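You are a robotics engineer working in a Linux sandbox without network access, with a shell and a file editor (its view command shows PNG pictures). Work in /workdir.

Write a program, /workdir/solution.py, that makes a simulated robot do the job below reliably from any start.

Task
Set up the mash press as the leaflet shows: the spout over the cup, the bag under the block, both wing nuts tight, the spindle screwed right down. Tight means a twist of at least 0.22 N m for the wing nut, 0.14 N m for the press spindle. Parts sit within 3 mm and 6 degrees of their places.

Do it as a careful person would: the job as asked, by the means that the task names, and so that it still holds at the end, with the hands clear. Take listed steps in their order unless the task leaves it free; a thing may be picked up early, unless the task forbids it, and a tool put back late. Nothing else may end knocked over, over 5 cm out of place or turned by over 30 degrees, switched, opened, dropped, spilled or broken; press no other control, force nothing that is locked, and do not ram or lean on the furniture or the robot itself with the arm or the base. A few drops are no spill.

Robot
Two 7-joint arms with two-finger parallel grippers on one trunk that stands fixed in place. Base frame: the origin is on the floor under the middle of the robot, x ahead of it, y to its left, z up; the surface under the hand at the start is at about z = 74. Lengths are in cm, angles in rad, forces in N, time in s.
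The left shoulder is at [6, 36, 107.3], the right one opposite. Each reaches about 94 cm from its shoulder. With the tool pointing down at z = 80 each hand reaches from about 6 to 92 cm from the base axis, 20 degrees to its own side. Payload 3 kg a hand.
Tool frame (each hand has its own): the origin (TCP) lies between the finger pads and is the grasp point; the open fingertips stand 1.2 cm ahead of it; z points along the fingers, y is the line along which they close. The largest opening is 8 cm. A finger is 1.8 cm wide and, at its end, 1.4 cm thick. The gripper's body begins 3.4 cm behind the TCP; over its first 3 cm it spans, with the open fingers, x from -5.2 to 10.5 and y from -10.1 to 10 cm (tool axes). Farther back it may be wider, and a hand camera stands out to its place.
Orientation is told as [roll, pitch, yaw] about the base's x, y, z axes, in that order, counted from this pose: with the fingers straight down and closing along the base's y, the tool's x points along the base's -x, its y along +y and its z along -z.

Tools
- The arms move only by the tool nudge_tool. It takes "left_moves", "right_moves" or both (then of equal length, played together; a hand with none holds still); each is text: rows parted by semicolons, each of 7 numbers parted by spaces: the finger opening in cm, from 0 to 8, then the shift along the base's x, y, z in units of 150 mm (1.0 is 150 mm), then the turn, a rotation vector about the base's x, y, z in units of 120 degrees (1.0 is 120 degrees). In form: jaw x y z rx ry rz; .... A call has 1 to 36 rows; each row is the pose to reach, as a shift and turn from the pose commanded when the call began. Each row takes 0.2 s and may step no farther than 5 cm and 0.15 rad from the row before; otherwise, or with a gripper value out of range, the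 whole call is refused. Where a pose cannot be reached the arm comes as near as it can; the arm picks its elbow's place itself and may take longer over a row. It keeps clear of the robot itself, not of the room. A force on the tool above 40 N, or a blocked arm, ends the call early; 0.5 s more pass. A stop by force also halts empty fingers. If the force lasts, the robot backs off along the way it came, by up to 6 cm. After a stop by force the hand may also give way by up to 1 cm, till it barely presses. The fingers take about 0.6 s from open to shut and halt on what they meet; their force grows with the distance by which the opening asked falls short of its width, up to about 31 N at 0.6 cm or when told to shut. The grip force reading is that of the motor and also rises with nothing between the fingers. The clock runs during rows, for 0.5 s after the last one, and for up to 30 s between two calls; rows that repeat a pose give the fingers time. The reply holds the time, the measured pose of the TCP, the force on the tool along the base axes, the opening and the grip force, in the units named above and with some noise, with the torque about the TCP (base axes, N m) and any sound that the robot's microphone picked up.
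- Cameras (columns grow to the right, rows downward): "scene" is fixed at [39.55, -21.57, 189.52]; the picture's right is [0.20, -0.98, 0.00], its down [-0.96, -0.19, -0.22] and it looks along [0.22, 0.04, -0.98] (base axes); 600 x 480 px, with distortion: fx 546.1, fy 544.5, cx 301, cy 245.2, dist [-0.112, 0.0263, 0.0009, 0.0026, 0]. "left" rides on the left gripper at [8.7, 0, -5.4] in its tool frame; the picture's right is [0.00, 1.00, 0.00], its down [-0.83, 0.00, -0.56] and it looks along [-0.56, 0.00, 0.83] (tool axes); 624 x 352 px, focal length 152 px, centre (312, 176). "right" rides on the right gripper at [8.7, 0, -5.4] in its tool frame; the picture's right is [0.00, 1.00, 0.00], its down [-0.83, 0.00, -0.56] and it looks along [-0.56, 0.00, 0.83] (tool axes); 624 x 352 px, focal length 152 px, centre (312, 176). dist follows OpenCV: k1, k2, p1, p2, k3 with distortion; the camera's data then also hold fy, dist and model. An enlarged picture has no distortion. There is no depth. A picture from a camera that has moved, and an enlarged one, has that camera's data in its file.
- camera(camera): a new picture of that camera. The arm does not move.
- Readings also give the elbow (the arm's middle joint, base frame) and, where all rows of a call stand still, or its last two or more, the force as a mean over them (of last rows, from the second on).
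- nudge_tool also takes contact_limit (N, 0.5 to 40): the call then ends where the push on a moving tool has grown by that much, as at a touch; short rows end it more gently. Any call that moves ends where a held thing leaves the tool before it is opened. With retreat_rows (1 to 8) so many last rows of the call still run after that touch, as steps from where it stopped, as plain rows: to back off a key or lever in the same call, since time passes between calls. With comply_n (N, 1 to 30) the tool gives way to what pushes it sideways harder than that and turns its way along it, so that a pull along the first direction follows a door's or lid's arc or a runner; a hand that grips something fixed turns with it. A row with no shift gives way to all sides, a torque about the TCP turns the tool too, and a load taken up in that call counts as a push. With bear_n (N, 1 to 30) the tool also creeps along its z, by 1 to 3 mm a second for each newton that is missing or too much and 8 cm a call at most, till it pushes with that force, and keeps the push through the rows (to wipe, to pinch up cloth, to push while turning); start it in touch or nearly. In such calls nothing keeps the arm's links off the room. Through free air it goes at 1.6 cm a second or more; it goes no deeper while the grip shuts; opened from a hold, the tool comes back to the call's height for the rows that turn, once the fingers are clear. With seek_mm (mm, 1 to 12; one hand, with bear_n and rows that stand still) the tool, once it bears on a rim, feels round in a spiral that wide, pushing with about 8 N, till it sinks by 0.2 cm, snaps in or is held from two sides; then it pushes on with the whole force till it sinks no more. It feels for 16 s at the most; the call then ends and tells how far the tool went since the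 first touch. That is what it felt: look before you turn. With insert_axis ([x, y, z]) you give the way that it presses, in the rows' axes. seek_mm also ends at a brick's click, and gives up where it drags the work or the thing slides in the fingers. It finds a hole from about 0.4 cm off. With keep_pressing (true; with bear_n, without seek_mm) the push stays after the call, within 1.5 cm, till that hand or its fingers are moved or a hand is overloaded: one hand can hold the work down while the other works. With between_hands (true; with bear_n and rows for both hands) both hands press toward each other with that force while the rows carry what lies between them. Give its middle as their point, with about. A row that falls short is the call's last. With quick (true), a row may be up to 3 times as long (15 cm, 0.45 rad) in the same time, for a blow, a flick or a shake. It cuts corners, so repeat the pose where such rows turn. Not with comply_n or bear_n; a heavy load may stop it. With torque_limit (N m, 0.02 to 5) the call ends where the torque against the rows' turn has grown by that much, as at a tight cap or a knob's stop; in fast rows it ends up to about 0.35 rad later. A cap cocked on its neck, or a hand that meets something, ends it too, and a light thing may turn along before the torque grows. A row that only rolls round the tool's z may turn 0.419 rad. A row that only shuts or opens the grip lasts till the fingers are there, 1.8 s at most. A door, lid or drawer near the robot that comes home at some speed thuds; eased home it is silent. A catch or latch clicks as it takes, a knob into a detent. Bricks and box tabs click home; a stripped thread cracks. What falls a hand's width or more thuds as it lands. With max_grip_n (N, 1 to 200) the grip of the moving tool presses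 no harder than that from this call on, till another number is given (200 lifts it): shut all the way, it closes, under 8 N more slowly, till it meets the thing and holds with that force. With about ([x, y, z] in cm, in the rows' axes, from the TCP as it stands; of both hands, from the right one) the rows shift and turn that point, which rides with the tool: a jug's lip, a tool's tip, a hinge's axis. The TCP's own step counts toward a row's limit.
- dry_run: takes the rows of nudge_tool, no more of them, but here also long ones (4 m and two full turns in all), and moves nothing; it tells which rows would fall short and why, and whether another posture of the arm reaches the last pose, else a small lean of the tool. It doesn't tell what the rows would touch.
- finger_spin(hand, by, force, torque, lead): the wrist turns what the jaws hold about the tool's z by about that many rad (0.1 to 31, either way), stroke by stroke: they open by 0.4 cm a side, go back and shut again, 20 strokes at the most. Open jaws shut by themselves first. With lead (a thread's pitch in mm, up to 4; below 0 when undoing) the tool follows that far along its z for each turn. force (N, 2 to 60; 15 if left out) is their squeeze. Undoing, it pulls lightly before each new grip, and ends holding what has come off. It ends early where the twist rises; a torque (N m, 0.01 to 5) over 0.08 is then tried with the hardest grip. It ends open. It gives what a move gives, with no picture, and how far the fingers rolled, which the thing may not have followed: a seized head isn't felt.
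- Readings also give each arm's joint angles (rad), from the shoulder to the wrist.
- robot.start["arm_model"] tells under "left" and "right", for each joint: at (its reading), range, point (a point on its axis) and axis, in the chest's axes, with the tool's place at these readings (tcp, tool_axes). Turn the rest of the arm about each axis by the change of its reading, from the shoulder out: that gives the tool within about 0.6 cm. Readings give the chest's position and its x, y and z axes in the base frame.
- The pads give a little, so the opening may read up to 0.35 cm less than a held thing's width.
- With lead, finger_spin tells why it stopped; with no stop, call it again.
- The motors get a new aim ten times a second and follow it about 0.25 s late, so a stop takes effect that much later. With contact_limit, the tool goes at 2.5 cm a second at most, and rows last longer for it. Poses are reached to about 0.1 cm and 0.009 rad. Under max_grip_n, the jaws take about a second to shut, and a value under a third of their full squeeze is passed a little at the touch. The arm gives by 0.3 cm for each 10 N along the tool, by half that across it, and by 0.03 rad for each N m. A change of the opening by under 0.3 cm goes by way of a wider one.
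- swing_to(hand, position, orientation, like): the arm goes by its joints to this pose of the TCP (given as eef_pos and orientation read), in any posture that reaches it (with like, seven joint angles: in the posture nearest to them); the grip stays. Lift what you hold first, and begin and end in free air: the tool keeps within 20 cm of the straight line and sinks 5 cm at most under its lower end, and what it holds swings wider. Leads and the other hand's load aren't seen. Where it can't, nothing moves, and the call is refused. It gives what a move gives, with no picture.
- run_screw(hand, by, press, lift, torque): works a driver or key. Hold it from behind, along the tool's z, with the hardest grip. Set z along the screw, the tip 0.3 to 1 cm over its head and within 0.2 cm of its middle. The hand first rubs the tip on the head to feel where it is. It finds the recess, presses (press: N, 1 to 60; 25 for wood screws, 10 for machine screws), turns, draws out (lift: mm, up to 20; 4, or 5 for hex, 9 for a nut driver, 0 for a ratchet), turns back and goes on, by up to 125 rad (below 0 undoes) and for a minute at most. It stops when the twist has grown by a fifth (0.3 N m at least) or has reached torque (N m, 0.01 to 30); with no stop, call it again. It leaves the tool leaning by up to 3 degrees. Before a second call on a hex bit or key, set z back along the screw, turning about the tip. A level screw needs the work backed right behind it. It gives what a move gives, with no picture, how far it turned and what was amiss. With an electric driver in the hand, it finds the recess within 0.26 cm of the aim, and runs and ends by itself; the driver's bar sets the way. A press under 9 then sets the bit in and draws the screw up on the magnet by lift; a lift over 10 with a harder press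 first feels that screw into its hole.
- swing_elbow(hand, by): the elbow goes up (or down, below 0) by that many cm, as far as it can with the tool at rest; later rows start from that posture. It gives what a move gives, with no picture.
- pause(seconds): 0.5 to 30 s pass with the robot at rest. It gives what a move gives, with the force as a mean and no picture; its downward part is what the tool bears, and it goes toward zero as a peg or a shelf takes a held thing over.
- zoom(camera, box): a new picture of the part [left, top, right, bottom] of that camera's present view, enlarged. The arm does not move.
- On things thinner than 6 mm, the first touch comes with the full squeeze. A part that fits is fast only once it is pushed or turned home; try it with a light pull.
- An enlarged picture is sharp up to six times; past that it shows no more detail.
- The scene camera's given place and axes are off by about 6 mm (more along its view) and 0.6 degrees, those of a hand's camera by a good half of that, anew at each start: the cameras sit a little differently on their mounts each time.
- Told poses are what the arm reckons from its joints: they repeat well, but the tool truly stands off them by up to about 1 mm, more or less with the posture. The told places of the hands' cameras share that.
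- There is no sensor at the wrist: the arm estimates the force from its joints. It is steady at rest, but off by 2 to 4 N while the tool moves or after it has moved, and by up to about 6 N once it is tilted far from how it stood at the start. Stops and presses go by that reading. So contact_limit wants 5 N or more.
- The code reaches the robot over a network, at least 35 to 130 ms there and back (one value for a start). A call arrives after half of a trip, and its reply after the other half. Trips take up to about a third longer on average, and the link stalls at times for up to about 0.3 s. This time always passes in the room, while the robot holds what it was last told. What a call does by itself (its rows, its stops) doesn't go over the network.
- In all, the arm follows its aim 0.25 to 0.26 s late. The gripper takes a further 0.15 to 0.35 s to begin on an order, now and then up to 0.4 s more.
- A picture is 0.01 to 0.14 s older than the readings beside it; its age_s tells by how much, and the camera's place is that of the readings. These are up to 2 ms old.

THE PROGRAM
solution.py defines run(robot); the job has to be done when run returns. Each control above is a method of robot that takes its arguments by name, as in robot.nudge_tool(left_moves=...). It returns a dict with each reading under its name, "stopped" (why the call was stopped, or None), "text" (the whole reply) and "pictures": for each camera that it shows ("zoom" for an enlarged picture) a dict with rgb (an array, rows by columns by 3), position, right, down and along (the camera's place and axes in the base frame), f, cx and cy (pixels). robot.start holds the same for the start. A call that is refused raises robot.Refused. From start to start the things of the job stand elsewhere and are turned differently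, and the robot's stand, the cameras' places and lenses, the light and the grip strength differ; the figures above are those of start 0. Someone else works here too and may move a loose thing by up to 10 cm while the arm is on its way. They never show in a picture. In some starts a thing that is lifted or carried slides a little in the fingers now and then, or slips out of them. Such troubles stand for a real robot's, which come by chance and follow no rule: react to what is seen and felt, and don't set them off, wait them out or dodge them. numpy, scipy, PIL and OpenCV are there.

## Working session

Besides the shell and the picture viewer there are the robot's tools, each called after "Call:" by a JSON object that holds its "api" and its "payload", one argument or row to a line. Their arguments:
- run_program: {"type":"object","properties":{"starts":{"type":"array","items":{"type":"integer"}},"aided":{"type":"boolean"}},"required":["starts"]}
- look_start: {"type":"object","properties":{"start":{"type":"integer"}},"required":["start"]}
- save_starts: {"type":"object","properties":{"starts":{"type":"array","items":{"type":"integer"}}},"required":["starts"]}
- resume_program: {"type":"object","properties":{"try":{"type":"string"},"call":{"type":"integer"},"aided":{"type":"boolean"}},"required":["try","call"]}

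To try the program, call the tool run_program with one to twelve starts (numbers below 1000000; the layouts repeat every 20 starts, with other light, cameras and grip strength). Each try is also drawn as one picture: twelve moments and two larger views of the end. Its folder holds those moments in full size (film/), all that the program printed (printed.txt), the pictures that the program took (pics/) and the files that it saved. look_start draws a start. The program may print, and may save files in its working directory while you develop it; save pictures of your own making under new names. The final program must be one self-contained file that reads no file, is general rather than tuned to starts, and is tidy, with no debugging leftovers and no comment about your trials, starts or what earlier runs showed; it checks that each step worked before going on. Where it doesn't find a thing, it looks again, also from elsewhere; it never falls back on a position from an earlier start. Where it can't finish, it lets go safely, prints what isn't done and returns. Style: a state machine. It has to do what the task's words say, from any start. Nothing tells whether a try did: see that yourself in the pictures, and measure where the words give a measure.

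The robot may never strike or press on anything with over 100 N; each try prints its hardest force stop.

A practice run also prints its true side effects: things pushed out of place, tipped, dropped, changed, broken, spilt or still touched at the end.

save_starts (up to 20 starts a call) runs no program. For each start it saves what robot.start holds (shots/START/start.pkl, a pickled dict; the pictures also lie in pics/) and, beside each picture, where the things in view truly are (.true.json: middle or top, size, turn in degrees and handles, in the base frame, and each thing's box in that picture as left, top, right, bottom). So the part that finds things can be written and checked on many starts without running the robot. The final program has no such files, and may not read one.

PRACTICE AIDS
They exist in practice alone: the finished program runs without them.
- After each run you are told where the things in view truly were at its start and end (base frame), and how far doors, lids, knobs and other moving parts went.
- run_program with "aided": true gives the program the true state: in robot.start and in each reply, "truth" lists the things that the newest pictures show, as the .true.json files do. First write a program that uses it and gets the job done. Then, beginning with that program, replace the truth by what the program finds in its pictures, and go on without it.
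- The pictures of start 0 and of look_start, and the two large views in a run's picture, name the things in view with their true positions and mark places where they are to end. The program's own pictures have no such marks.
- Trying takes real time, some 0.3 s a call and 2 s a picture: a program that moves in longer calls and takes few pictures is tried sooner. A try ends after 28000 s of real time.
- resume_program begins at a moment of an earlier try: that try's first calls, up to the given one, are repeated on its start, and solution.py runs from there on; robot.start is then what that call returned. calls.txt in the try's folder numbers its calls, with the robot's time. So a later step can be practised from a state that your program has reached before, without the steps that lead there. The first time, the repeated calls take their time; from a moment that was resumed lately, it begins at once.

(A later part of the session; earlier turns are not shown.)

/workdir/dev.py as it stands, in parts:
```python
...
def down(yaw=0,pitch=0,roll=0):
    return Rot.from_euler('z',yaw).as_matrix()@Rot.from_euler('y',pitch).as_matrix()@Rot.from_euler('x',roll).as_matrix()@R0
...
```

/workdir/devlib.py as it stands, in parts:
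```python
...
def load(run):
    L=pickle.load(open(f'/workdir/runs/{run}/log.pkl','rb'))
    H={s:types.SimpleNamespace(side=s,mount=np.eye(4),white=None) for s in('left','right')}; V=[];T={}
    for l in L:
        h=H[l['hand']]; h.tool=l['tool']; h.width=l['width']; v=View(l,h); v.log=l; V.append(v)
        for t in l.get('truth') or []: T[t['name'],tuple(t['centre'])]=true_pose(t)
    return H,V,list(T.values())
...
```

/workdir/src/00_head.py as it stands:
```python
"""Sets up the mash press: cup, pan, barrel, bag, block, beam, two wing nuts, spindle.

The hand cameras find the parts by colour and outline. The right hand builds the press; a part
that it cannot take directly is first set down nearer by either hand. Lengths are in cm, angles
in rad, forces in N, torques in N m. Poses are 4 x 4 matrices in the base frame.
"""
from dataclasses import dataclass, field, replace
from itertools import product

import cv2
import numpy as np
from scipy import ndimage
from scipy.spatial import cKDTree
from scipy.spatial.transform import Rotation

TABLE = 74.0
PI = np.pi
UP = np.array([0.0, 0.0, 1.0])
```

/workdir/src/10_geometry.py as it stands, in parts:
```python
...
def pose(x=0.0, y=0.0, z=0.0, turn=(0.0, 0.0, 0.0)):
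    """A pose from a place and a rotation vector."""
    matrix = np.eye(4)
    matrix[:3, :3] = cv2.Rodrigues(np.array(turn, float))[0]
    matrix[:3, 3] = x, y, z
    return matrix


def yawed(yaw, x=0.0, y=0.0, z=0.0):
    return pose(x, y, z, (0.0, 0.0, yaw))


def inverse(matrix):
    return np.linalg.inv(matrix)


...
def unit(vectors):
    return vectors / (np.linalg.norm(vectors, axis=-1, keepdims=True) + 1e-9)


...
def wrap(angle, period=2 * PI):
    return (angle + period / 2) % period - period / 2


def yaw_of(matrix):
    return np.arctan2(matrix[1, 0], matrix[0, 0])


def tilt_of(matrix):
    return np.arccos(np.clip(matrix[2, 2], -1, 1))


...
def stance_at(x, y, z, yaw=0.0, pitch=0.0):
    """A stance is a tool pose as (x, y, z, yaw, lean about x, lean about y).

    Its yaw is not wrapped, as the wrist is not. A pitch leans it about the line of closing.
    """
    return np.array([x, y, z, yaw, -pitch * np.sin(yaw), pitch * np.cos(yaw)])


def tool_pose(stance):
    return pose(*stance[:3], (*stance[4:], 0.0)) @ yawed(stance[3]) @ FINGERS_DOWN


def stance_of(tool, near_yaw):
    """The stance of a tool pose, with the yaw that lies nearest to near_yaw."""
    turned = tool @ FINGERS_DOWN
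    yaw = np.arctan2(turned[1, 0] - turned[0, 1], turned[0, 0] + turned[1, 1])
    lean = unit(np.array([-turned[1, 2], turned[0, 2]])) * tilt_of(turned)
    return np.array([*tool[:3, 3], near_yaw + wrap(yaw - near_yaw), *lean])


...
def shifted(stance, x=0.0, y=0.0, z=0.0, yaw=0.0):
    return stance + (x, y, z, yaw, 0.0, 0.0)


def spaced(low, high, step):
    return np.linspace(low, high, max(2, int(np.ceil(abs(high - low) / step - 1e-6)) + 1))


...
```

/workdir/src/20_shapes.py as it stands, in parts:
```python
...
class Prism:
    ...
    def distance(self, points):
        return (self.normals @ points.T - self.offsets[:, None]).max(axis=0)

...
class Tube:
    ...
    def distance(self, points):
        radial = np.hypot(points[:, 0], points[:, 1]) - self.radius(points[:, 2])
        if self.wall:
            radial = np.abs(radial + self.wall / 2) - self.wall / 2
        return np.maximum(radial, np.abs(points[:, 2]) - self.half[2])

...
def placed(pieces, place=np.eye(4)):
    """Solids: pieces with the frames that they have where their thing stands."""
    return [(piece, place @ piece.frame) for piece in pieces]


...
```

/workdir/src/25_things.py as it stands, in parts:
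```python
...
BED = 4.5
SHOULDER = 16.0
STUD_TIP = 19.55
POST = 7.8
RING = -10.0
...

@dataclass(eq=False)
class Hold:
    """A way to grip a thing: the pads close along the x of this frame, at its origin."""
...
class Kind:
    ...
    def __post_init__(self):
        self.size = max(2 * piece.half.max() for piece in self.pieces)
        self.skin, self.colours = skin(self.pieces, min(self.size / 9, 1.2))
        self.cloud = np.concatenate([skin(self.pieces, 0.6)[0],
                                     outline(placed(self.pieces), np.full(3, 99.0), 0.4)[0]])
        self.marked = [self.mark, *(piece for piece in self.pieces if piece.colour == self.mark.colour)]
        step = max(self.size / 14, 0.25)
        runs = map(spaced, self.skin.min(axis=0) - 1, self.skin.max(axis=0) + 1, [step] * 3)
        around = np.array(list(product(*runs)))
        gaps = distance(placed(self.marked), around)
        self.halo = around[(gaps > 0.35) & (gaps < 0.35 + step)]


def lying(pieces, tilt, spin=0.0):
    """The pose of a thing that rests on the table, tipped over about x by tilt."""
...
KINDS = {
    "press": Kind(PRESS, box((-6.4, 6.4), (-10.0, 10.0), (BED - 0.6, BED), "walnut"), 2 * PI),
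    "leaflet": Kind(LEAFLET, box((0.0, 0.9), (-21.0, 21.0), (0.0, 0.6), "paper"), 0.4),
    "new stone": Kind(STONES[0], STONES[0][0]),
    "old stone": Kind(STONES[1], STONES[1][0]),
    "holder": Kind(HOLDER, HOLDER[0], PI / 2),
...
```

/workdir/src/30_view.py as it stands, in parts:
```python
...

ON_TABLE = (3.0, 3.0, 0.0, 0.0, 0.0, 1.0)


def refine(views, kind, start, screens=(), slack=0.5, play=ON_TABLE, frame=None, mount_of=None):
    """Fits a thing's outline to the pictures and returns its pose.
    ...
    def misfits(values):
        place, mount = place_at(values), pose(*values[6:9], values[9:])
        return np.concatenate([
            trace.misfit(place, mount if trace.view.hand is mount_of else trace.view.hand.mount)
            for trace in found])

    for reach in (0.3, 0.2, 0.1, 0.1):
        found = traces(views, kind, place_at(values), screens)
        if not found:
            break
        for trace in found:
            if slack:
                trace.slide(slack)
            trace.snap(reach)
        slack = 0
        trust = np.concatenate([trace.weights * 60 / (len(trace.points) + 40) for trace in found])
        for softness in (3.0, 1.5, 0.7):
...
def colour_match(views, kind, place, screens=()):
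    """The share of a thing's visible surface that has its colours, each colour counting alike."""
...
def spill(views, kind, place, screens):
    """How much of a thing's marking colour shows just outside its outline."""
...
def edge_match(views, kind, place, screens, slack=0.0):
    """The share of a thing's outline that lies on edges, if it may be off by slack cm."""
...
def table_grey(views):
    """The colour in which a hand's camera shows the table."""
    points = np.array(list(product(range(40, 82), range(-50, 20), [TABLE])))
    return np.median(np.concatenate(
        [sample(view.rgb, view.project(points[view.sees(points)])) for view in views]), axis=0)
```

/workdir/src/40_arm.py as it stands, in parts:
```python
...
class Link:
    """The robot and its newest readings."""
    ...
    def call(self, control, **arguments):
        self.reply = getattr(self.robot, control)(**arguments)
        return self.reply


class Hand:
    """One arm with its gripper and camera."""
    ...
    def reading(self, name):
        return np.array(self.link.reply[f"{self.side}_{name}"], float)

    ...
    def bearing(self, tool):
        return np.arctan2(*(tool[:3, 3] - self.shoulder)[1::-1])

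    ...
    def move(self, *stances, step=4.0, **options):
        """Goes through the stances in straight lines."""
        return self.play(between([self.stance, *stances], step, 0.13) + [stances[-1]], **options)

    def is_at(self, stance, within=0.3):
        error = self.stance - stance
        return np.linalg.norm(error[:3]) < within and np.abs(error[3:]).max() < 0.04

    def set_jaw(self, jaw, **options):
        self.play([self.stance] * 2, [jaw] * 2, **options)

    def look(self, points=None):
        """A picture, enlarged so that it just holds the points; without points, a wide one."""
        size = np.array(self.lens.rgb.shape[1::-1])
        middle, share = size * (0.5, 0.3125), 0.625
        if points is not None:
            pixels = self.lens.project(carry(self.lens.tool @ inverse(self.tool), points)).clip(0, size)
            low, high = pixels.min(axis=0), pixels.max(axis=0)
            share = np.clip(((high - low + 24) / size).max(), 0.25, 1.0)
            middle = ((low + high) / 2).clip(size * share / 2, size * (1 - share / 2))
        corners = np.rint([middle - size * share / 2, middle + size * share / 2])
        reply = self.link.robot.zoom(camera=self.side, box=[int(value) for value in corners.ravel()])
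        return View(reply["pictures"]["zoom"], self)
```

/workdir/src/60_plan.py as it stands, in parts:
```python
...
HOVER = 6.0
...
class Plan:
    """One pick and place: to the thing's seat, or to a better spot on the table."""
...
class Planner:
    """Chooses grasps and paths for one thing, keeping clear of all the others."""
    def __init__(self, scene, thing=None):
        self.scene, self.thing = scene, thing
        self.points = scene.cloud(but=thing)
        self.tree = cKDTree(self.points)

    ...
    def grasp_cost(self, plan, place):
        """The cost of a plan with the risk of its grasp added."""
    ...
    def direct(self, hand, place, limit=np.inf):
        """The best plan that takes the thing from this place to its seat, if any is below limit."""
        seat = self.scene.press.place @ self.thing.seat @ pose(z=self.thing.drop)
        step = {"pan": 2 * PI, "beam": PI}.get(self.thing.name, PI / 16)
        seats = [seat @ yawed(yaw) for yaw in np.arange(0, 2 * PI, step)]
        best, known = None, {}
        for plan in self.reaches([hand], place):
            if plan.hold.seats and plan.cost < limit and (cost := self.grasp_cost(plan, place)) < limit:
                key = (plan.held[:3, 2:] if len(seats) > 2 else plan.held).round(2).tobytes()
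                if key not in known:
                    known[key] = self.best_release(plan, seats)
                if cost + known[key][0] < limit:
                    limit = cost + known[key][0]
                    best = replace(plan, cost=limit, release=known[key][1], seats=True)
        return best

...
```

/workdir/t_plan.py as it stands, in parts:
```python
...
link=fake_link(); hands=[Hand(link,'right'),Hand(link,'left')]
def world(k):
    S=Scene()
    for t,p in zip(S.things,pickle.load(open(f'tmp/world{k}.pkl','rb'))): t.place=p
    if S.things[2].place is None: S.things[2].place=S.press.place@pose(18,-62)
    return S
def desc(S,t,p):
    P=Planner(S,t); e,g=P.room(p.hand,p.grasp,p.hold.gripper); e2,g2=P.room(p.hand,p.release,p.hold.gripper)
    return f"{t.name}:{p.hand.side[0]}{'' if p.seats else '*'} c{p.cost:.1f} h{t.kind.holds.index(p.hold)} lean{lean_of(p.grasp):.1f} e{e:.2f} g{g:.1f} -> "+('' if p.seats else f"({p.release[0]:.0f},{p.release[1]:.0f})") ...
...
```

```bash
cd /workdir; python - <<'E'
s=open('src/00_head.py').read()
s=s.replace("from itertools import product\n","from enum import Enum\nfrom itertools import product\n")
open('src/00_head.py','w').write(s)
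E
cat > src/50_scene.py <<'E'
# --------------------------------------------------------------------------------------- scene

SURE = 0.5


@dataclass
class Thread:
    """How a part is screwed down."""
    pitch: float
    torque: float               # the reading to stop at, well above what counts as tight
    hold: Hold


NUT_THREAD = Thread(0.125, 0.6, Hold(yawed(PI / 2, z=1.6), 1.8, 5.5))
SPINDLE_THREAD = Thread(0.3, 0.45, Hold(pose(z=9.5), 4.55, 6.2, 20))


@dataclass(eq=False)
class Thing:
    """Something on the table. A part of the press also has a seat, in the press's frame."""
    name: str
    seat: np.ndarray = None
    guide: "Thing" = None       # what it is centred on
    mouth: float = 0.0          # this far above its seat it enters its guide
    drop: float = 0.0           # this far above its seat it is let go
    thread: Thread = None
    place: np.ndarray = None
    tight: bool = False
    done: bool = False
    setbacks: int = 0
    failures: list = field(default_factory=list)    # tool poses that came to nothing

    @property
    def kind(self):
        return KINDS[self.name]


class Scene:
    """All that is known to stand on the table."""

    def __init__(self):
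        press = self.press = Thing("press", np.eye(4))
        barrel = Thing("barrel", pose(z=4.9), press, 0.6)
        beam = Thing("beam", pose(z=SHOULDER), press, 3.6)
        self.parts = [
            Thing("cup", pose(RING, z=0.6), press, 0.5),
            Thing("pan", pose(z=BED), press, 0.7),
            barrel,
            Thing("bag", pose(z=5.4), barrel, 6.1, 3.1),
            Thing("block", pose(z=10.6), barrel, 0.9),
            beam,
            *[Thing("nut", pose(y=y, z=18.0), press, 1.6, 0.7, NUT_THREAD) for y in (-POST, POST)],
            Thing("spindle", pose(z=14.2), beam, 4.6, 1.2, SPINDLE_THREAD),
        ]
        others = [Thing(name) for name in ("leaflet", "leaflet", "new stone", "old stone", "holder")]
        self.things = [self.press, *others, *self.parts]

    def seat_of(self, part):
        """Where the part is to end: as in the leaflet, but centred on its guide as that stands."""
        nominal = self.press.place @ part.guide.seat
        return pose(*(part.guide.place - nominal)[:2, 3]) @ self.press.place @ part.seat

    def known(self, *but):
        return [thing for thing in self.things if thing not in but and thing.place is not None]

    def solids(self, *but):
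        return [solid for thing in self.known(*but) for solid in placed(thing.kind.pieces, thing.place)]

    def cloud(self, *but):
        return np.concatenate([carry(thing.place, thing.kind.cloud) for thing in self.known(*but)])

    def find(self, thing, views):
        """Looks for the thing in the pictures, among all else that is known."""
        others = self.solids(thing)
        found = [place for merit, place in search(views, thing.kind, others) if merit > SURE
                 and np.mean(distance(others, carry(place, thing.kind.skin)) < 0.1) < 0.25]
        thing.place = found[0] if found else None
        return thing.place is not None

    def find_all(self, views):
        """Large things go first, as they explain what would pass for small ones."""
        for thing in sorted(self.things, key=lambda thing: -thing.kind.size):
            if thing.place is None:
                self.find(thing, views)


E
sed -i 's/scene.cloud(but=thing)/scene.cloud(thing)/; s/seat = self.scene.press.place @ self.thing.seat @ pose(z=self.thing.drop)/seat = self.scene.seat_of(self.thing) @ pose(z=self.thing.drop)/' src/60_plan.py
python - <<'E'
s=open('/workdir/src/60_plan.py').read()
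s=s.replace('''                if cost + known[key][0] < limit:
                    limit = cost + known[key][0]
''','''                cost += known[key][0] + 4 * max(plan.held[0, 2] - 0.2, 0)   # its foot is to stay in view
                if cost < limit:
                    limit = cost
''')
open('/workdir/src/60_plan.py','w').write(s)
E
cat > src/70_job.py <<'E'
# ------------------------------------------------------------------------------------- the job

State = Enum("State", "SURVEY CHOOSE SEARCH PLAN APPROACH GRIP CARRY SET_DOWN SEAT INSPECT SCREW FINISH END")

# Stances from which the hands overlook the table: x, y, yaw, pitch.
TOURS = {
    "left": [(50, 14, 0.0, 0.25), (72, 8, -0.3, 0.0), (64, 14, -1.57, 0.1), (66, 10, -3.0, 0.2)],
    "right": [(50, -32, 0.0, 0.25), (66, -66, -0.2, 0.0), (76, -46, 0.0, 0.0), (74, -18, 0.3, 0.1),
              (64, -28, 1.57, 0.0), (72, -38, 3.0, 0.15), (62, -22, -1.3, 0.0)],
}
MAX_SETBACKS = 6
TOUCH = 7.0
IN_FINGERS = (0.3, 0.1, 0.3, 0.05, 0.15, 0.05)
ANY_WAY = (0.5, 0.5, 0.5, 0.05, 0.05, 0.3)


class Job:
    """The state machine: each state is a method that returns the next state."""

    def __init__(self, robot):
        self.link = Link(robot)
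        self.hands = self.right, self.left = Hand(self.link, "right"), Hand(self.link, "left")
        self.scene = Scene()
        self.part = self.step = None
        self.tours = 0

    def run(self):
        state = State.SURVEY
        while state is not State.END:
            state = getattr(self, state.name.lower())()

    def setback(self, why, state):
        """Goes on in that state, unless this part has had its share of trouble."""
        print(f"{self.part.name}: {why}")
        self.part.setbacks += 1
        return state if self.part.setbacks <= MAX_SETBACKS else State.FINISH

    def park(self, hand):
        home = stance_at(34, -50 * hand.sign, TABLE + 38)
        if not hand.is_at(home, 2.0):
            here = hand.stance
            path = self.scene.known() and Planner(self.scene).path(hand, home)
            hand.move(*path or [shifted(here, z=max(home[2] - here[2], 0)), home])

    def travel(self, hand, goal, held=None):
        """Takes the hand to the goal over all that is on the table; tells whether it got there."""
        self.park(self.left if hand is self.right else self.right)
        path = Planner(self.scene, None if held is None else self.part).path(hand, goal, held)
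        return bool(path) and not hand.move(*path) and hand.is_at(goal)

    def look_round(self, hand, place, height, points=None):
        """Pictures from two sides, taken with the hand that high over the place."""
        reach = place[:2, 3] - hand.shoulder[:2]
        x, y = hand.shoulder[:2] + unit(reach) * min(np.linalg.norm(reach), 74)
        yaws = sorted(hand.bearing(place) + hand.sign * np.array([-0.5, 1.1]),
                      key=lambda yaw: abs(yaw - hand.stance[3]))
        return [hand.look(points) for yaw in yaws
                if self.travel(hand, stance_at(x, y, TABLE + height, yaw))]

    def tour(self, hand):
        """Pictures of the hand's side of the table; each tour takes them from other places."""
        x0, y0, z0, yaw0 = ((0, 0, 32, 0.0), (-4, 5, 33, 0.3), (-3, -5, 35, -0.3))[self.tours % 3]
        views = []
        for x, y, yaw, pitch in TOURS[hand.side]:
            hand.move(stance_at(x + x0, y + y0, TABLE + z0, yaw + yaw0, pitch), step=4.8)
            views.append(hand.look())
        if hand.white is None:
            hand.white = table_grey(views)
        return views

    def survey(self):
        """Finds all that is not yet seated; the first time, the press also aligns the cameras."""
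        views = {}
        for hand, other in ((self.left, self.right), (self.right, self.left)):
            self.park(other)
            if self.scene.known():
                self.park(hand)
            views[hand] = self.tour(hand)
        self.tours += 1
        press = self.scene.press
        if press.place is None:
            if not self.scene.find(press, views[self.right]):
                return State.SURVEY if self.tours < 3 else State.FINISH
            for slack, (hand, play) in product((0.8, 0.5), ((self.right, ON_TABLE), (self.left, FIXED))):
                press.place = refine(views[hand], press.kind, press.place, (), slack, play, mount_of=hand)
        for part in self.scene.parts:
            if not part.done:
                part.place = None
        self.scene.find_all(views[self.right] + views[self.left])
        return State.CHOOSE

    def choose(self):
        self.part = next((part for part in self.scene.parts if not part.done), None)
        if self.part is None:
            return State.FINISH
        return self.setback("not found", State.SURVEY) if self.part.place is None else State.PLAN

    def search(self):
        """Looks for the part round the place where it was last known to be."""
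        hand = self.left if self.part.place[1, 3] > 15 else self.right
        views = self.look_round(hand, self.part.place, 27)
        return State.PLAN if views and self.scene.find(self.part, views) else State.SURVEY

    def plan(self):
        self.step = Planner(self.scene, self.part).plan(self.hands)
        return State.APPROACH if self.step else self.setback("no way to grip it", State.SURVEY)

    def approach(self):
        """Takes the open hand over the part, and looks whether and where exactly it lies."""
        part, step, hand = self.part, self.step, self.step.hand
        hand.jaw = step.hold.opening
        if not self.travel(hand, shifted(step.grasp, z=HOVER)):
            part.failures.append(tool_pose(step.grasp))
            return self.setback("could not get over it", State.SEARCH)
        views, others = [hand.look(carry(part.place, part.kind.halo_and_skin))], self.scene.solids(part)
        place = refine(views, part.kind, part.place, others, 0.8, part.kind.play)
        if belief(views, part.kind, place, others) < SURE:
            return self.setback("it is not where it was", State.SEARCH)
        step.grasp = stance_of(place @ inverse(part.place) @ tool_pose(step.grasp), step.grasp[3])
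        part.place = place
        if np.isinf(Planner(self.scene, part).grasp_cost(step, place)):
            return self.setback("no room for the fingers", State.PLAN)
        return State.GRIP

    def grip(self):
        part, step, hand = self.part, self.step, self.step.hand
        blocked = (hand.move(shifted(step.grasp, z=HOVER - 0.5), shifted(step.grasp, z=2.5), contact_limit=TOUCH)
                   or hand.move(step.grasp, step=0.3, contact_limit=TOUCH))
        if not blocked and hand.is_at(step.grasp):
            hand.set_jaw(0.0, max_grip_n=step.hold.force)
            if hand.holds(step.hold):
                place = hand.tool @ step.held
                self.views = [hand.look(carry(place, part.kind.halo_and_skin))]
                part.place = refine(self.views, part.kind, place, self.scene.solids(part), 0.3, part.kind.play)
                step.held = inverse(hand.tool) @ part.place
                return State.CARRY
            hand.set_jaw(step.hold.opening)
        part.failures.append(tool_pose(step.grasp))
        hand.move(shifted(hand.stance, z=HOVER))
        return self.setback("could not grip it", State.SEARCH)

    def carry(self):
        part, step, hand = self.part, self.step, self.step.hand
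        height = part.mouth - part.drop + 2.5 if step.seats else 2.0
        arrived = self.travel(hand, shifted(step.release, z=height), step.held)
        if not hand.holds(step.hold):
            return self.lost()
        if not arrived:
            return self.put_back("could not carry it over")
        return State.SEAT if step.seats else State.SET_DOWN

    def lost(self):
        hand = self.step.hand
        self.part.place = hand.tool @ self.step.held
        hand.set_jaw(self.step.hold.opening)
        return self.setback("it slipped from the fingers", State.SEARCH)

    def put_back(self, why):
        """Sends the held part back to where it was taken; failing that, it goes down right here."""
        step = self.step
        print(f"{self.part.name}: {why}")
        self.part.setbacks += 1
        self.part.failures.append(tool_pose(step.grasp))
        if step.release is step.grasp:
            step.release = np.r_[step.hand.stance[:2], step.grasp[2], step.hand.stance[3:]]
            return State.SET_DOWN
        step.release, step.seats = step.grasp, False
        return State.CARRY

    def let_go(self):
        hand, opening = self.step.hand, self.step.hold.opening
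        hand.set_jaw(opening)
        self.part.place = hand.tool @ self.step.held
        hand.move(shifted(hand.stance, z=1.5), step=0.75)

    def set_down(self):
        hand = self.step.hand
        hand.move(shifted(self.step.release, z=-0.2), step=0.3, contact_limit=TOUCH)
        self.let_go()
        return State.SEARCH if self.part.setbacks <= MAX_SETBACKS else State.FINISH

    def seat(self):
        """Sights the held part and its guide in one picture, and lowers it home by touch."""
        part, step, hand, guide = self.part, self.step, self.step.hand, self.part.guide
        place = hand.tool @ step.held
        near = carry(guide.place, guide.kind.skin)
        near = near[np.linalg.norm((near - place[:3, 3])[:, :2], axis=1) < 12]
        views = [hand.look(np.vstack([carry(place, part.kind.skin), near]))]
        seen = refine(views, part.kind, place, self.scene.solids(part), 0.5, IN_FINGERS, hand.tool)
        self.note(seen=seen, place=place, views=views)
        if part.name == "spindle":
            step.held = inverse(hand.tool) @ seen
        part.place = hand.tool @ step.held
        guide.place = refine(views, guide.kind, guide.place, self.scene.solids(guide), 0.2, guide.kind.play)
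        seat = self.scene.seat_of(part)
        turn = wrap(yaw_of(inverse(seat) @ part.place), 2 * PI)
        turn -= wrap(turn, part.kind.period) if part.keyed else 0.0
        goal = stance_of(seat @ yawed(turn) @ inverse(step.held), hand.stance[3])
        for miss in [(0, 0)] + [(r * np.cos(a), r * np.sin(a)) for r in (0.13, 0.28) for a in np.arange(6) * PI / 3]:
            aim = shifted(goal, *miss)
            hand.move(shifted(aim, z=part.mouth + 1.6))
            hand.move(shifted(aim, z=part.mouth + 0.7), step=0.25, contact_limit=TOUCH)
            hand.move(shifted(aim, z=part.drop - part.press_on), step=0.25, contact_limit=TOUCH)
            if not hand.holds(step.hold):
                return self.lost()
            if hand.stance[2] - goal[2] < part.drop + min(0.6 * (part.mouth - part.drop), 0.6):
                self.let_go()
                return State.INSPECT
        return self.put_back("it does not go in")

    def note(self, **things):
        pass

    def inspect(self):
        """Looks whether the part sits in its seat, and for a screw, whether it is right down."""
        part, seat = self.part, self.scene.seat_of(self.part)
        place = seat @ pose(z=part.drop * (bool(part.thread) and not part.tight))
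        place = place @ yawed(yaw_of(inverse(place) @ part.place))
        part.place, others = place, self.scene.solids(part)
        points = carry(place, part.kind.halo_and_skin)
        views = self.look_round(self.right, place, max(points[:, 2].max() - TABLE, STUD_TIP) + 4, points)
        part.place = refine(views, part.kind, place, others, 0.4, ANY_WAY)
        self.note(seen=part.place, place=place, views=views)
        if belief(views, part.kind, part.place, others) < 0.3:
            return self.setback("it is not in its seat", State.SURVEY)
        if part.thread and not part.tight:
            return State.SCREW
        part.done = True
        return State.CHOOSE

    def screw(self):
        """Turns the part by half turns, gripping anew for each, till it is tight."""
        part, hand, thread = self.part, self.right, self.part.thread
        grip = part.place @ thread.hold.frame
        last = hand.bearing(grip) - 0.7
        floor = (self.scene.seat_of(part) @ thread.hold.frame)[2, 3]
        start = stance_at(*grip[:2, 3], floor + part.drop, last + (yaw_of(grip) + PI / 2 - last) % PI)
        hand.jaw = thread.hold.opening
        if (not self.travel(hand, shifted(start, z=4)) or hand.move(shifted(start, z=1), contact_limit=TOUCH)
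                or hand.move(start, step=0.25, contact_limit=TOUCH)):
            return self.setback("could not get the fingers round it", State.INSPECT)
        for _ in range(24):
            if hand.stance[3] < last + 0.3:
                hand.set_jaw(thread.hold.opening)
                hand.roll(PI)
            hand.set_jaw(0.0, max_grip_n=thread.hold.force)
            if not hand.holds(thread.hold):
                break
            turn = last - hand.stance[3]
            lead = max(thread.pitch * turn / (2 * PI), min(floor - hand.stance[2], 0.0))
            if hand.roll(turn, lead, torque_limit=0.3) and self.tighten(thread):
                part.tight = True
                break
        hand.set_jaw(thread.hold.opening)
        part.place = pose(*part.place[:3, 3]) @ yawed(hand.stance[3] - PI / 2) @ inverse(yawed(yaw_of(thread.hold.frame)))
        hand.move(shifted(hand.stance, z=4))
        return State.INSPECT if part.tight else self.setback("it did not get tight", State.INSPECT)

    def tighten(self, thread):
        """Turns on in small steps till the twist is there; tells whether it came."""
        for _ in range(15):
            if self.right.twist() > thread.torque:
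                return True
            self.right.roll(-0.06)
        return False

    def finish(self):
        for hand in self.hands:
            self.park(hand)
        left = [part.name for part in self.scene.parts if not part.done]
        print("Not done: " + ", ".join(left) if left else "The press is set up.")
        return State.END


def run(robot):
    Job(robot).run()
E
python - <<'E'
s=open('/workdir/src/40_arm.py').read()
s=s.replace('''    def look(self''','''    def holds(self, hold):
        return abs(self.width - hold.width) < 0.55

    def roll(self, turn, rise=0.0, **options):
        """Turns the upright tool about its own axis."""
        shares = spaced(0, 1, 0.35 / abs(turn))[1:]
        return self.play([shifted(self.stance, z=rise * share, yaw=turn * share) for share in shares], **options)

    def twist(self):
        """The torque with which a gripped screw resists tightening, as a mean of readings at rest."""
        readings = [self.reading("ft_torque")[2]]
        while len(readings) < 4 and np.mean(readings) > 0.3:
            self.link.call("pause", seconds=0.5)
            readings.append(self.reading("ft_torque")[2])
        return np.mean(readings)

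    def look(self''').replace("self.play([self.stance] * 2, [jaw] * 2, **options)","self.play([self.stance], [jaw], **options)")
open('/workdir/src/40_arm.py','w').write(s)
s=open('/workdir/src/30_view.py').read()
s=s.replace("ON_TABLE = (3.0, 3.0, 0.0, 0.0, 0.0, 1.0)\n\n\n","")
open('/workdir/src/30_view.py','w').write(s)
s=open('/workdir/src/25_things.py').read()
s=s.replace('''@dataclass
class Kind:''','''# How far a thing may shift along and turn about x, y and z while its outline is fitted.
FIXED = (0.0, 0.0, 0.0, 0.0, 0.0, 0.0)
SLIDING = (3.0, 3.0, 0.0, 0.0, 0.0, 0.0)
ON_TABLE = (3.0, 3.0, 0.0, 0.0, 0.0, 1.0)


@dataclass
class Kind:''').replace('''        self.halo = around[(gaps > 0.35) & (gaps < 0.35 + step)]
''','''        self.halo = around[(gaps > 0.35) & (gaps < 0.35 + step)]
        self.halo_and_skin = np.vstack([self.halo, self.skin])
        self.play = ON_TABLE if self.period else SLIDING
''')
open('/workdir/src/25_things.py','w').write(s)
s=open('/workdir/src/50_scene.py').read()
s=s.replace('''        return KINDS[self.name]
''','''        return KINDS[self.name]

    @property
    def keyed(self):
        """Whether it matters how it is turned in its seat."""
        return self.name in ("pan", "beam")

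    @property
    def press_on(self):
        return 0.0 if self.name == "bag" else 0.3
''')
open('/workdir/src/50_scene.py','w').write(s)
E
cat > hooks.py <<'E'


# ================= DEV HOOKS =================
import pickle, os, time, json, sys
np.set_printoptions(precision=2, suppress=True, linewidth=200)
def vec(P): return np.r_[P[:3,3],np.degrees(Rotation.from_matrix(P[:3,:3]).as_rotvec())]
class Spy:
    def __init__(s,robot,n=0): s.r=robot; s.start=robot.start; s.Refused=robot.Refused; s.n=n; s.truth=None
    def __getattr__(s,name):
        def f(**k):
            r=getattr(s.r,name)(**k); s.n+=1
            if r.get('truth') is not None: s.truth=r['truth']
            if name=='nudge_tool':
                h='left' if 'left_moves' in k else 'right'; rows=k[h+'_moves'].count(';')+1
                extra=[l for l in r['text'].split('\n') if not l.startswith(('time','left_','right_','chest','left joints','right joints','stopped'))]
                print(f"   #{s.n} t={r['time']:.0f} {h[0]} n{rows} p={r[h+'_eef_pos']} o={r[h+'_orientation']} F={r[h+'_ft_force']} Tz={r[h+'_ft_torque'][2]} w={r[h+'_gripper_width']} el={r[h+'_elbow'][2]:.0f} q5={r[h+'_joint angles'][4]:.1f}",(r['stopped'] or '')[:110],*extra)
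            return r
        return f
VIEWS=[]
_look=Hand.look
def look(self,points=None):
    v=_look(self,points); spy=self.link.robot
    VIEWS.append(dict(n=spy.n,side=self.side,tool=v.tool,width=self.width,rgb=v.rgb.astype(np.uint8),focal=v.focal,centre=v.centre,told=v.told,truth=spy.truth))
    v.n=spy.n
    return v
Hand.look=look
_belief=belief
LOUD=[True]
def belief(views,kind,place,screens=()):
    b=_belief(views,kind,place,screens)
    if sys._getframe(1).f_code.co_name!='search' or 'self' in sys._getframe(1).f_locals: print(f'   belief {b:.2f} edge {edge_match(views,kind,place,screens):.2f} colour {colour_match(views,kind,place,screens):.2f} spill {spill(views,kind,place,screens):.2f} views',[v.n for v in views])
    return b
NAMES={'cup':'drip cup','pan':'drip pan','barrel':'perforated barrel','bag':'cassava mash bag','block':'pressing block','beam':'cross beam','nut':'wing nut','spindle':'press spindle'}
MID={'cup':(0,0,1.8),'pan':(-1.7,0,1),'barrel':(0,0,3.3),'bag':(0,0,2.6),'block':(0,0,1.8),'beam':(0,0,1.4),'nut':(0,0,1.2),'spindle':(0,0,5)}
def vs_truth(job,place):
    c=carry(place,np.array(MID[job.part.name],float)); T=[t for t in job.link.robot.truth or [] if t['name']==NAMES[job.part.name]]
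    if not T: return f'{c}'
    t=min(T,key=lambda t:np.linalg.norm(t['centre']-c)); return f"{c} tilt {np.degrees(tilt_of(place)):.1f} | true {t['centre']} yaw {t['yaw']} tilt {t['tilt']} err {c-t['centre']}"
def note(self,seen=None,place=None,views=None,**k):
    if seen is not None: print('   expected',vs_truth(self,place),'\n   seen    ',vs_truth(self,seen),'diff',vec(inverse(place)@seen))
    for a,b in k.items(): print('   ',a,b)
Job.note=note
def snapshot(job,state):
    st=job.step and dict(vars(job.step),hand=job.step.hand.side,hold=job.part.kind.holds.index(job.step.hold) if job.step.hold in job.part.kind.holds else None)
    return dict(n=job.link.robot.n,state=state.name,tours=job.tours,part=job.part and job.scene.parts.index(job.part),step=st,
        hands={h.side:(h.mount,h.white,h.jaw) for h in job.hands},
        things=[{k:getattr(t,k) for k in('place','tight','done','setbacks')}|dict(failures=list(t.failures)) for t in job.scene.things])
def restore(job,s):
    job.tours=s['tours']; job.part=None if s['part'] is None else job.scene.parts[s['part']]
    for h in job.hands: h.mount,h.white,h.jaw=s['hands'][h.side]
    for t,d in zip(job.scene.things,s['things']): vars(t).update(d)
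    if s['step'] and s['step']['hold'] is not None:
        job.step=Plan(**dict(s['step'],hand=job.right if s['step']['hand']=='right' else job.left,hold=job.part.kind.holds[s['step']['hold']]))
    return State[s['state']]
def run(robot):
    spy=Spy(robot); snaps=[]; state=State.SURVEY
    cfg=json.load(open('/workdir/dev.json'))
    if robot.start['time']>0.5:
        old=pickle.load(open(f"/workdir/runs/{cfg['try']}/snaps.pkl",'rb')); s=[s for s in old if s['n']==cfg['call']][cfg.get('which',0)]
        first=pickle.load(open('/workdir/shots/0/start.pkl','rb')); spy.n=cfg['call']
        spy.start=pickle.load(open(f"/workdir/runs/{cfg['try']}/first.pkl",'rb'))
        job=Job(spy); job.link.call('pause',seconds=0.5); state=restore(job,s)
    else: job=Job(spy)
    pickle.dump(spy.start,open('first.pkl','wb'))
    for name in State:
        if name is State.END: continue
        def wrapped(f=getattr(job,name.name.lower()),name=name):
            snaps.append(snapshot(job,name)); pickle.dump(snaps,open('snaps.pkl','wb'))
            print(f"== {name.name} {job.part.name if job.part else ''} @{spy.n} t={job.link.reply['time']:.0f}")
            if [name.name,job.part and job.part.name]==cfg.get('stop'): return State.END
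            t0=time.process_time(); nxt=f()
            if name is State.SURVEY: print('   found',[(t.name,None if t.place is None else vec(t.place)[[0,1,5]].round(1).tolist()) for t in job.scene.things],'mount',vec(job.right.mount))
            if name is State.PLAN and job.step: p=job.step; print(f"   plan {p.hand.side} hold {job.part.kind.holds.index(p.hold)} cost {p.cost:.1f} grasp {p.grasp} release {p.release} seats {p.seats} cpu {time.process_time()-t0:.1f}")
            if name in(State.APPROACH,State.GRIP,State.SEARCH) and job.part.place is not None: print('   place',vs_truth(job,job.part.place))
            if name is State.SEAT: print('   guide',vec(job.part.guide.place))
            return nxt
        setattr(job,name.name.lower(),wrapped)
    try: job.run(state) if state is not State.SURVEY else job.run()
    finally: pickle.dump(VIEWS,open('views.pkl','wb'))
E
sed -i 's/    def run(self):\n        state = State.SURVEY//' src/70_job.py; python - <<'E'
s=open('/workdir/src/70_job.py').read()
s=s.replace("    def run(self):\n        state = State.SURVEY\n","    def run(self, state=State.SURVEY):\n")
open('/workdir/src/70_job.py','w').write(s)
E
cat > build.sh <<'E'
#!/bin/bash
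cd /workdir; cat src/*.py > solution.py; [ "$1" = dev ] && cat hooks.py >> solution.py; python -c "import solution" && wc -l solution.py
E
chmod +x build.sh; echo '{}' > dev.json; ./build.sh dev
cat > t_path.py <<'E'
from t_plan import *
class FH(Hand):
    stance=None; width=0
for k in eval(sys.argv[1]):
    S=world(k); H=[Hand(link,'right'),Hand(link,'left')]
    for h in H: h.__class__=FH; h.stance=stance_at(34,-50*h.sign,112)
    for t in S.parts:
        for n in range(4):
            p=Planner(S,t).plan(H); h=p.hand; h.jaw=p.hold.opening; t0=time.time()
            a=Planner(S).path(h,shifted(p.grasp,z=HOVER)); h.stance=p.grasp; h.jaw=p.hold.width
            b=Planner(S,t).path(h,shifted(p.release,z=t.mouth-t.drop+2.5 if p.seats else 2),p.held); h.stance=p.release; h.jaw=p.hold.opening
            t.place=tool_pose(p.release)@p.held
            goal=stance_at(34,-50*h.sign,112) if h.sign<0 else stance_at(*t.place[:2,3],74+(27 if not p.seats else 30 if t.name=='spindle' else 24),h.bearing(t.place)+1.1)
            c=Planner(S).path(h,goal); h.stance=goal
            if not(a and b and c) or time.time()-t0>4: print(k,desc(S,t,p),[None if x is None else (len(x),round(x[0][2])) for x in(a,b,c)],f'{time.time()-t0:.0f}s',flush=True)
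            if p.seats: break
        t.place=S.press.place@t.seat
E
export OMP_NUM_THREADS=1 OPENBLAS_NUM_THREADS=1; sed -i 's/^    return S$/    for t in S.parts[2:3]+S.parts[5:6]: pass\n    return S/' t_plan.py; time (python t_path.py "range(10)" > tmp/a.txt 2>&1 & python t_path.py "range(10,20)" > tmp/b.txt 2>&1; wait); cat tmp/a.txt tmp/b.txt | cut -c1-170
```

```text
1504 solution.py
real	2m6.637s
user	3m41.537s
sys	0m16.106s
```

Call:
{"api": "run_program", "payload": {
  "starts": [0],
  "aided": true
}}

```text
start 0: the program ran to its end; ended at 668 s after 304 calls; force stops 0; side effects: none; picture: runs/022_start0/film.png
truly, at the start (base frame, cm): drip cup middle [55.3, -14.2, 75.8], turned -124.0 degrees; drip pan middle [48.5, 3.6, 75.0], turned -102.0 degrees; perforated barrel middle [73.6, 9.4, 77.3], turned -120.0 degrees; cassava mash bag middle [86.4, 17.8, 76.6], turned -116.0 degrees; pressing block middle [80.3, -33.4, 75.8], turned -52.0 degrees; cross beam middle [56.5, -31.0, 75.4], turned -66.0 degrees; wing nut middle [69.5, -30.9, 75.2], turned -88.0 degrees; wing nut middle [64.6, -44.7, 75.2], turned 72.0 degrees; press spindle middle [92.8, -42.0, 75.5], turned 46.0 degrees
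truly, at the end (base frame, cm): drip cup middle [62.0, -13.9, 76.4], turned -117.0 degrees; drip pan middle [70.3, -13.9, 79.5], turned -90.0 degrees; perforated barrel middle [72.1, -13.9, 82.2], turned -98.0 degrees; cassava mash bag middle [72.1, -13.9, 82.0], turned -10.0 degrees; pressing block middle [72.1, -13.9, 86.4], turned -69.0 degrees; cross beam middle [72.0, -13.9, 91.4], turned -90.0 degrees; wing nut middle [69.5, -30.9, 75.2], turned -88.0 degrees; wing nut middle [64.6, -44.7, 75.2], turned 72.0 degrees; press spindle middle [92.8, -42.0, 75.5], turned 46.0 degrees
 ('nut', [64.7, -44.9, 72.4]), ('nut', [69.6, -31.1, -87.1]), ('spindle', [88.9, -39.0, 41.1])] mount [ 0.19  0.14 -0.35 -0.36 -0.23  0.21]
== CHOOSE beam @279 t=598
beam: not found
== SURVEY beam @279 t=598
   #280 t=613 r n16 p=[33.97, -50.07, 111.99] o=[0.0, 0.005, -0.002] F=[0.1, 1.2, -1.4] Tz=-0.17 w=5.42 el=120 q5=-0.8 
   #281 t=615 l n10 p=[50.01, 13.98, 106.03] o=[0.004, 0.25, 0.0] F=[0.1, -0.2, 0.3] Tz=0.08 w=7.57 el=139 q5=0.1 
   #283 t=617 l n6 p=[72.03, 8.09, 105.87] o=[-0.005, 0.005, -0.3] F=[1.2, -0.4, 0.9] Tz=0.17 w=7.57 el=128 q5=0.5 
   #285 t=620 l n12 p=[64.03, 13.96, 106.11] o=[0.002, 0.094, -1.571] F=[-1.3, 0.4, -0.1] Tz=0.12 w=7.57 el=135 q5=0.2 
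   #287 t=624 l n14 p=[65.9, 10.03, 105.97] o=[0.002, 0.201, -3.0] F=[-0.5, 0.3, 0.5] Tz=0.22 w=7.57 el=136 q5=0.1 
   #289 t=630 l n28 p=[34.08, 50.0, 112.04] o=[-0.003, -0.002, 0.002] F=[-0.2, -0.8, 0.9] Tz=0.2 w=7.57 el=125 q5=-0.7 
   #290 t=632 r n7 p=[50.01, -31.92, 106.0] o=[-0.009, 0.248, -0.002] F=[-0.3, 0.6, -0.8] Tz=-0.03 w=5.42 el=132 q5=-0.6 
   #292 t=635 r n9 p=[65.96, -66.05, 105.98] o=[0.007, 0.0, -0.197] F=[0.6, 0.5, -0.8] Tz=-0.05 w=5.42 el=126 q5=-0.9 
   #294 t=637 r n6 p=[76.03, -46.02, 105.98] o=[-0.005, 0.0, -0.004] F=[0.1, 0.0, -0.5] Tz=-0.09 w=5.42 el=124 q5=-0.9 
   #296 t=639 r n7 p=[74.02, -17.94, 106.04] o=[0.0, 0.1, 0.3] F=[0.1, 1.5, -0.3] Tz=0.07 w=5.42 el=123 q5=-0.9 
   #298 t=642 r n12 p=[63.95, -28.04, 106.06] o=[0.005, 0.0, 1.574] F=[-0.4, 0.8, -1.0] Tz=-0.05 w=5.42 el=124 q5=-1.0 
   #300 t=646 r n14 p=[72.08, -37.98, 105.96] o=[-0.005, 0.145, 2.997] F=[-0.9, 1.2, -0.9] Tz=-0.12 w=5.42 el=119 q5=-1.3 
   #302 t=654 r n36 p=[62.0, -22.03, 105.98] o=[0.002, 0.004, -1.296] F=[-0.1, 0.5, -0.8] Tz=-0.08 w=5.42 el=134 q5=-0.6 
   found [('press', [72.2, -14.3, -0.3]), ('leaflet', [90.1, -14.2, -0.1]), ('leaflet', [90.2, -76.1, 0.1]), ('new stone', [64.6, -57.6, 7.0]), ('old stone', [79.1, -57.6, 6.2]), ('holder', [78.1, -43.7, -0.3]), ('cup', [62.0, -14.1, 25.1]), ('pan', [72.1, -14.1, 0.1]), ('barrel', [72.2, -14.0, 26.0]), ('bag', [72.5, -13.7, -106.1]), ('block', [72.2, -14.0, -2.1]), ('beam', None), ('nut', [64.6, -44.8, 72.9]), ('nut', [69.5, -31.0, -87.5]), ('spindle', [89.5, -38.4, 36.4])] mount [ 0.19  0.14 -0.35 -0.36 -0.23  0.21]
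== CHOOSE beam @303 t=654
beam: not found
== FINISH beam @303 t=654
   #304 t=668 r n14 p=[33.94, -50.02, 111.99] o=[0.003, 0.007, -0.005] F=[0.6, 1.1, -1.0] Tz=0.06 w=5.42 el=117 q5=-0.8 
Not done: beam, nut, nut, spindle
```

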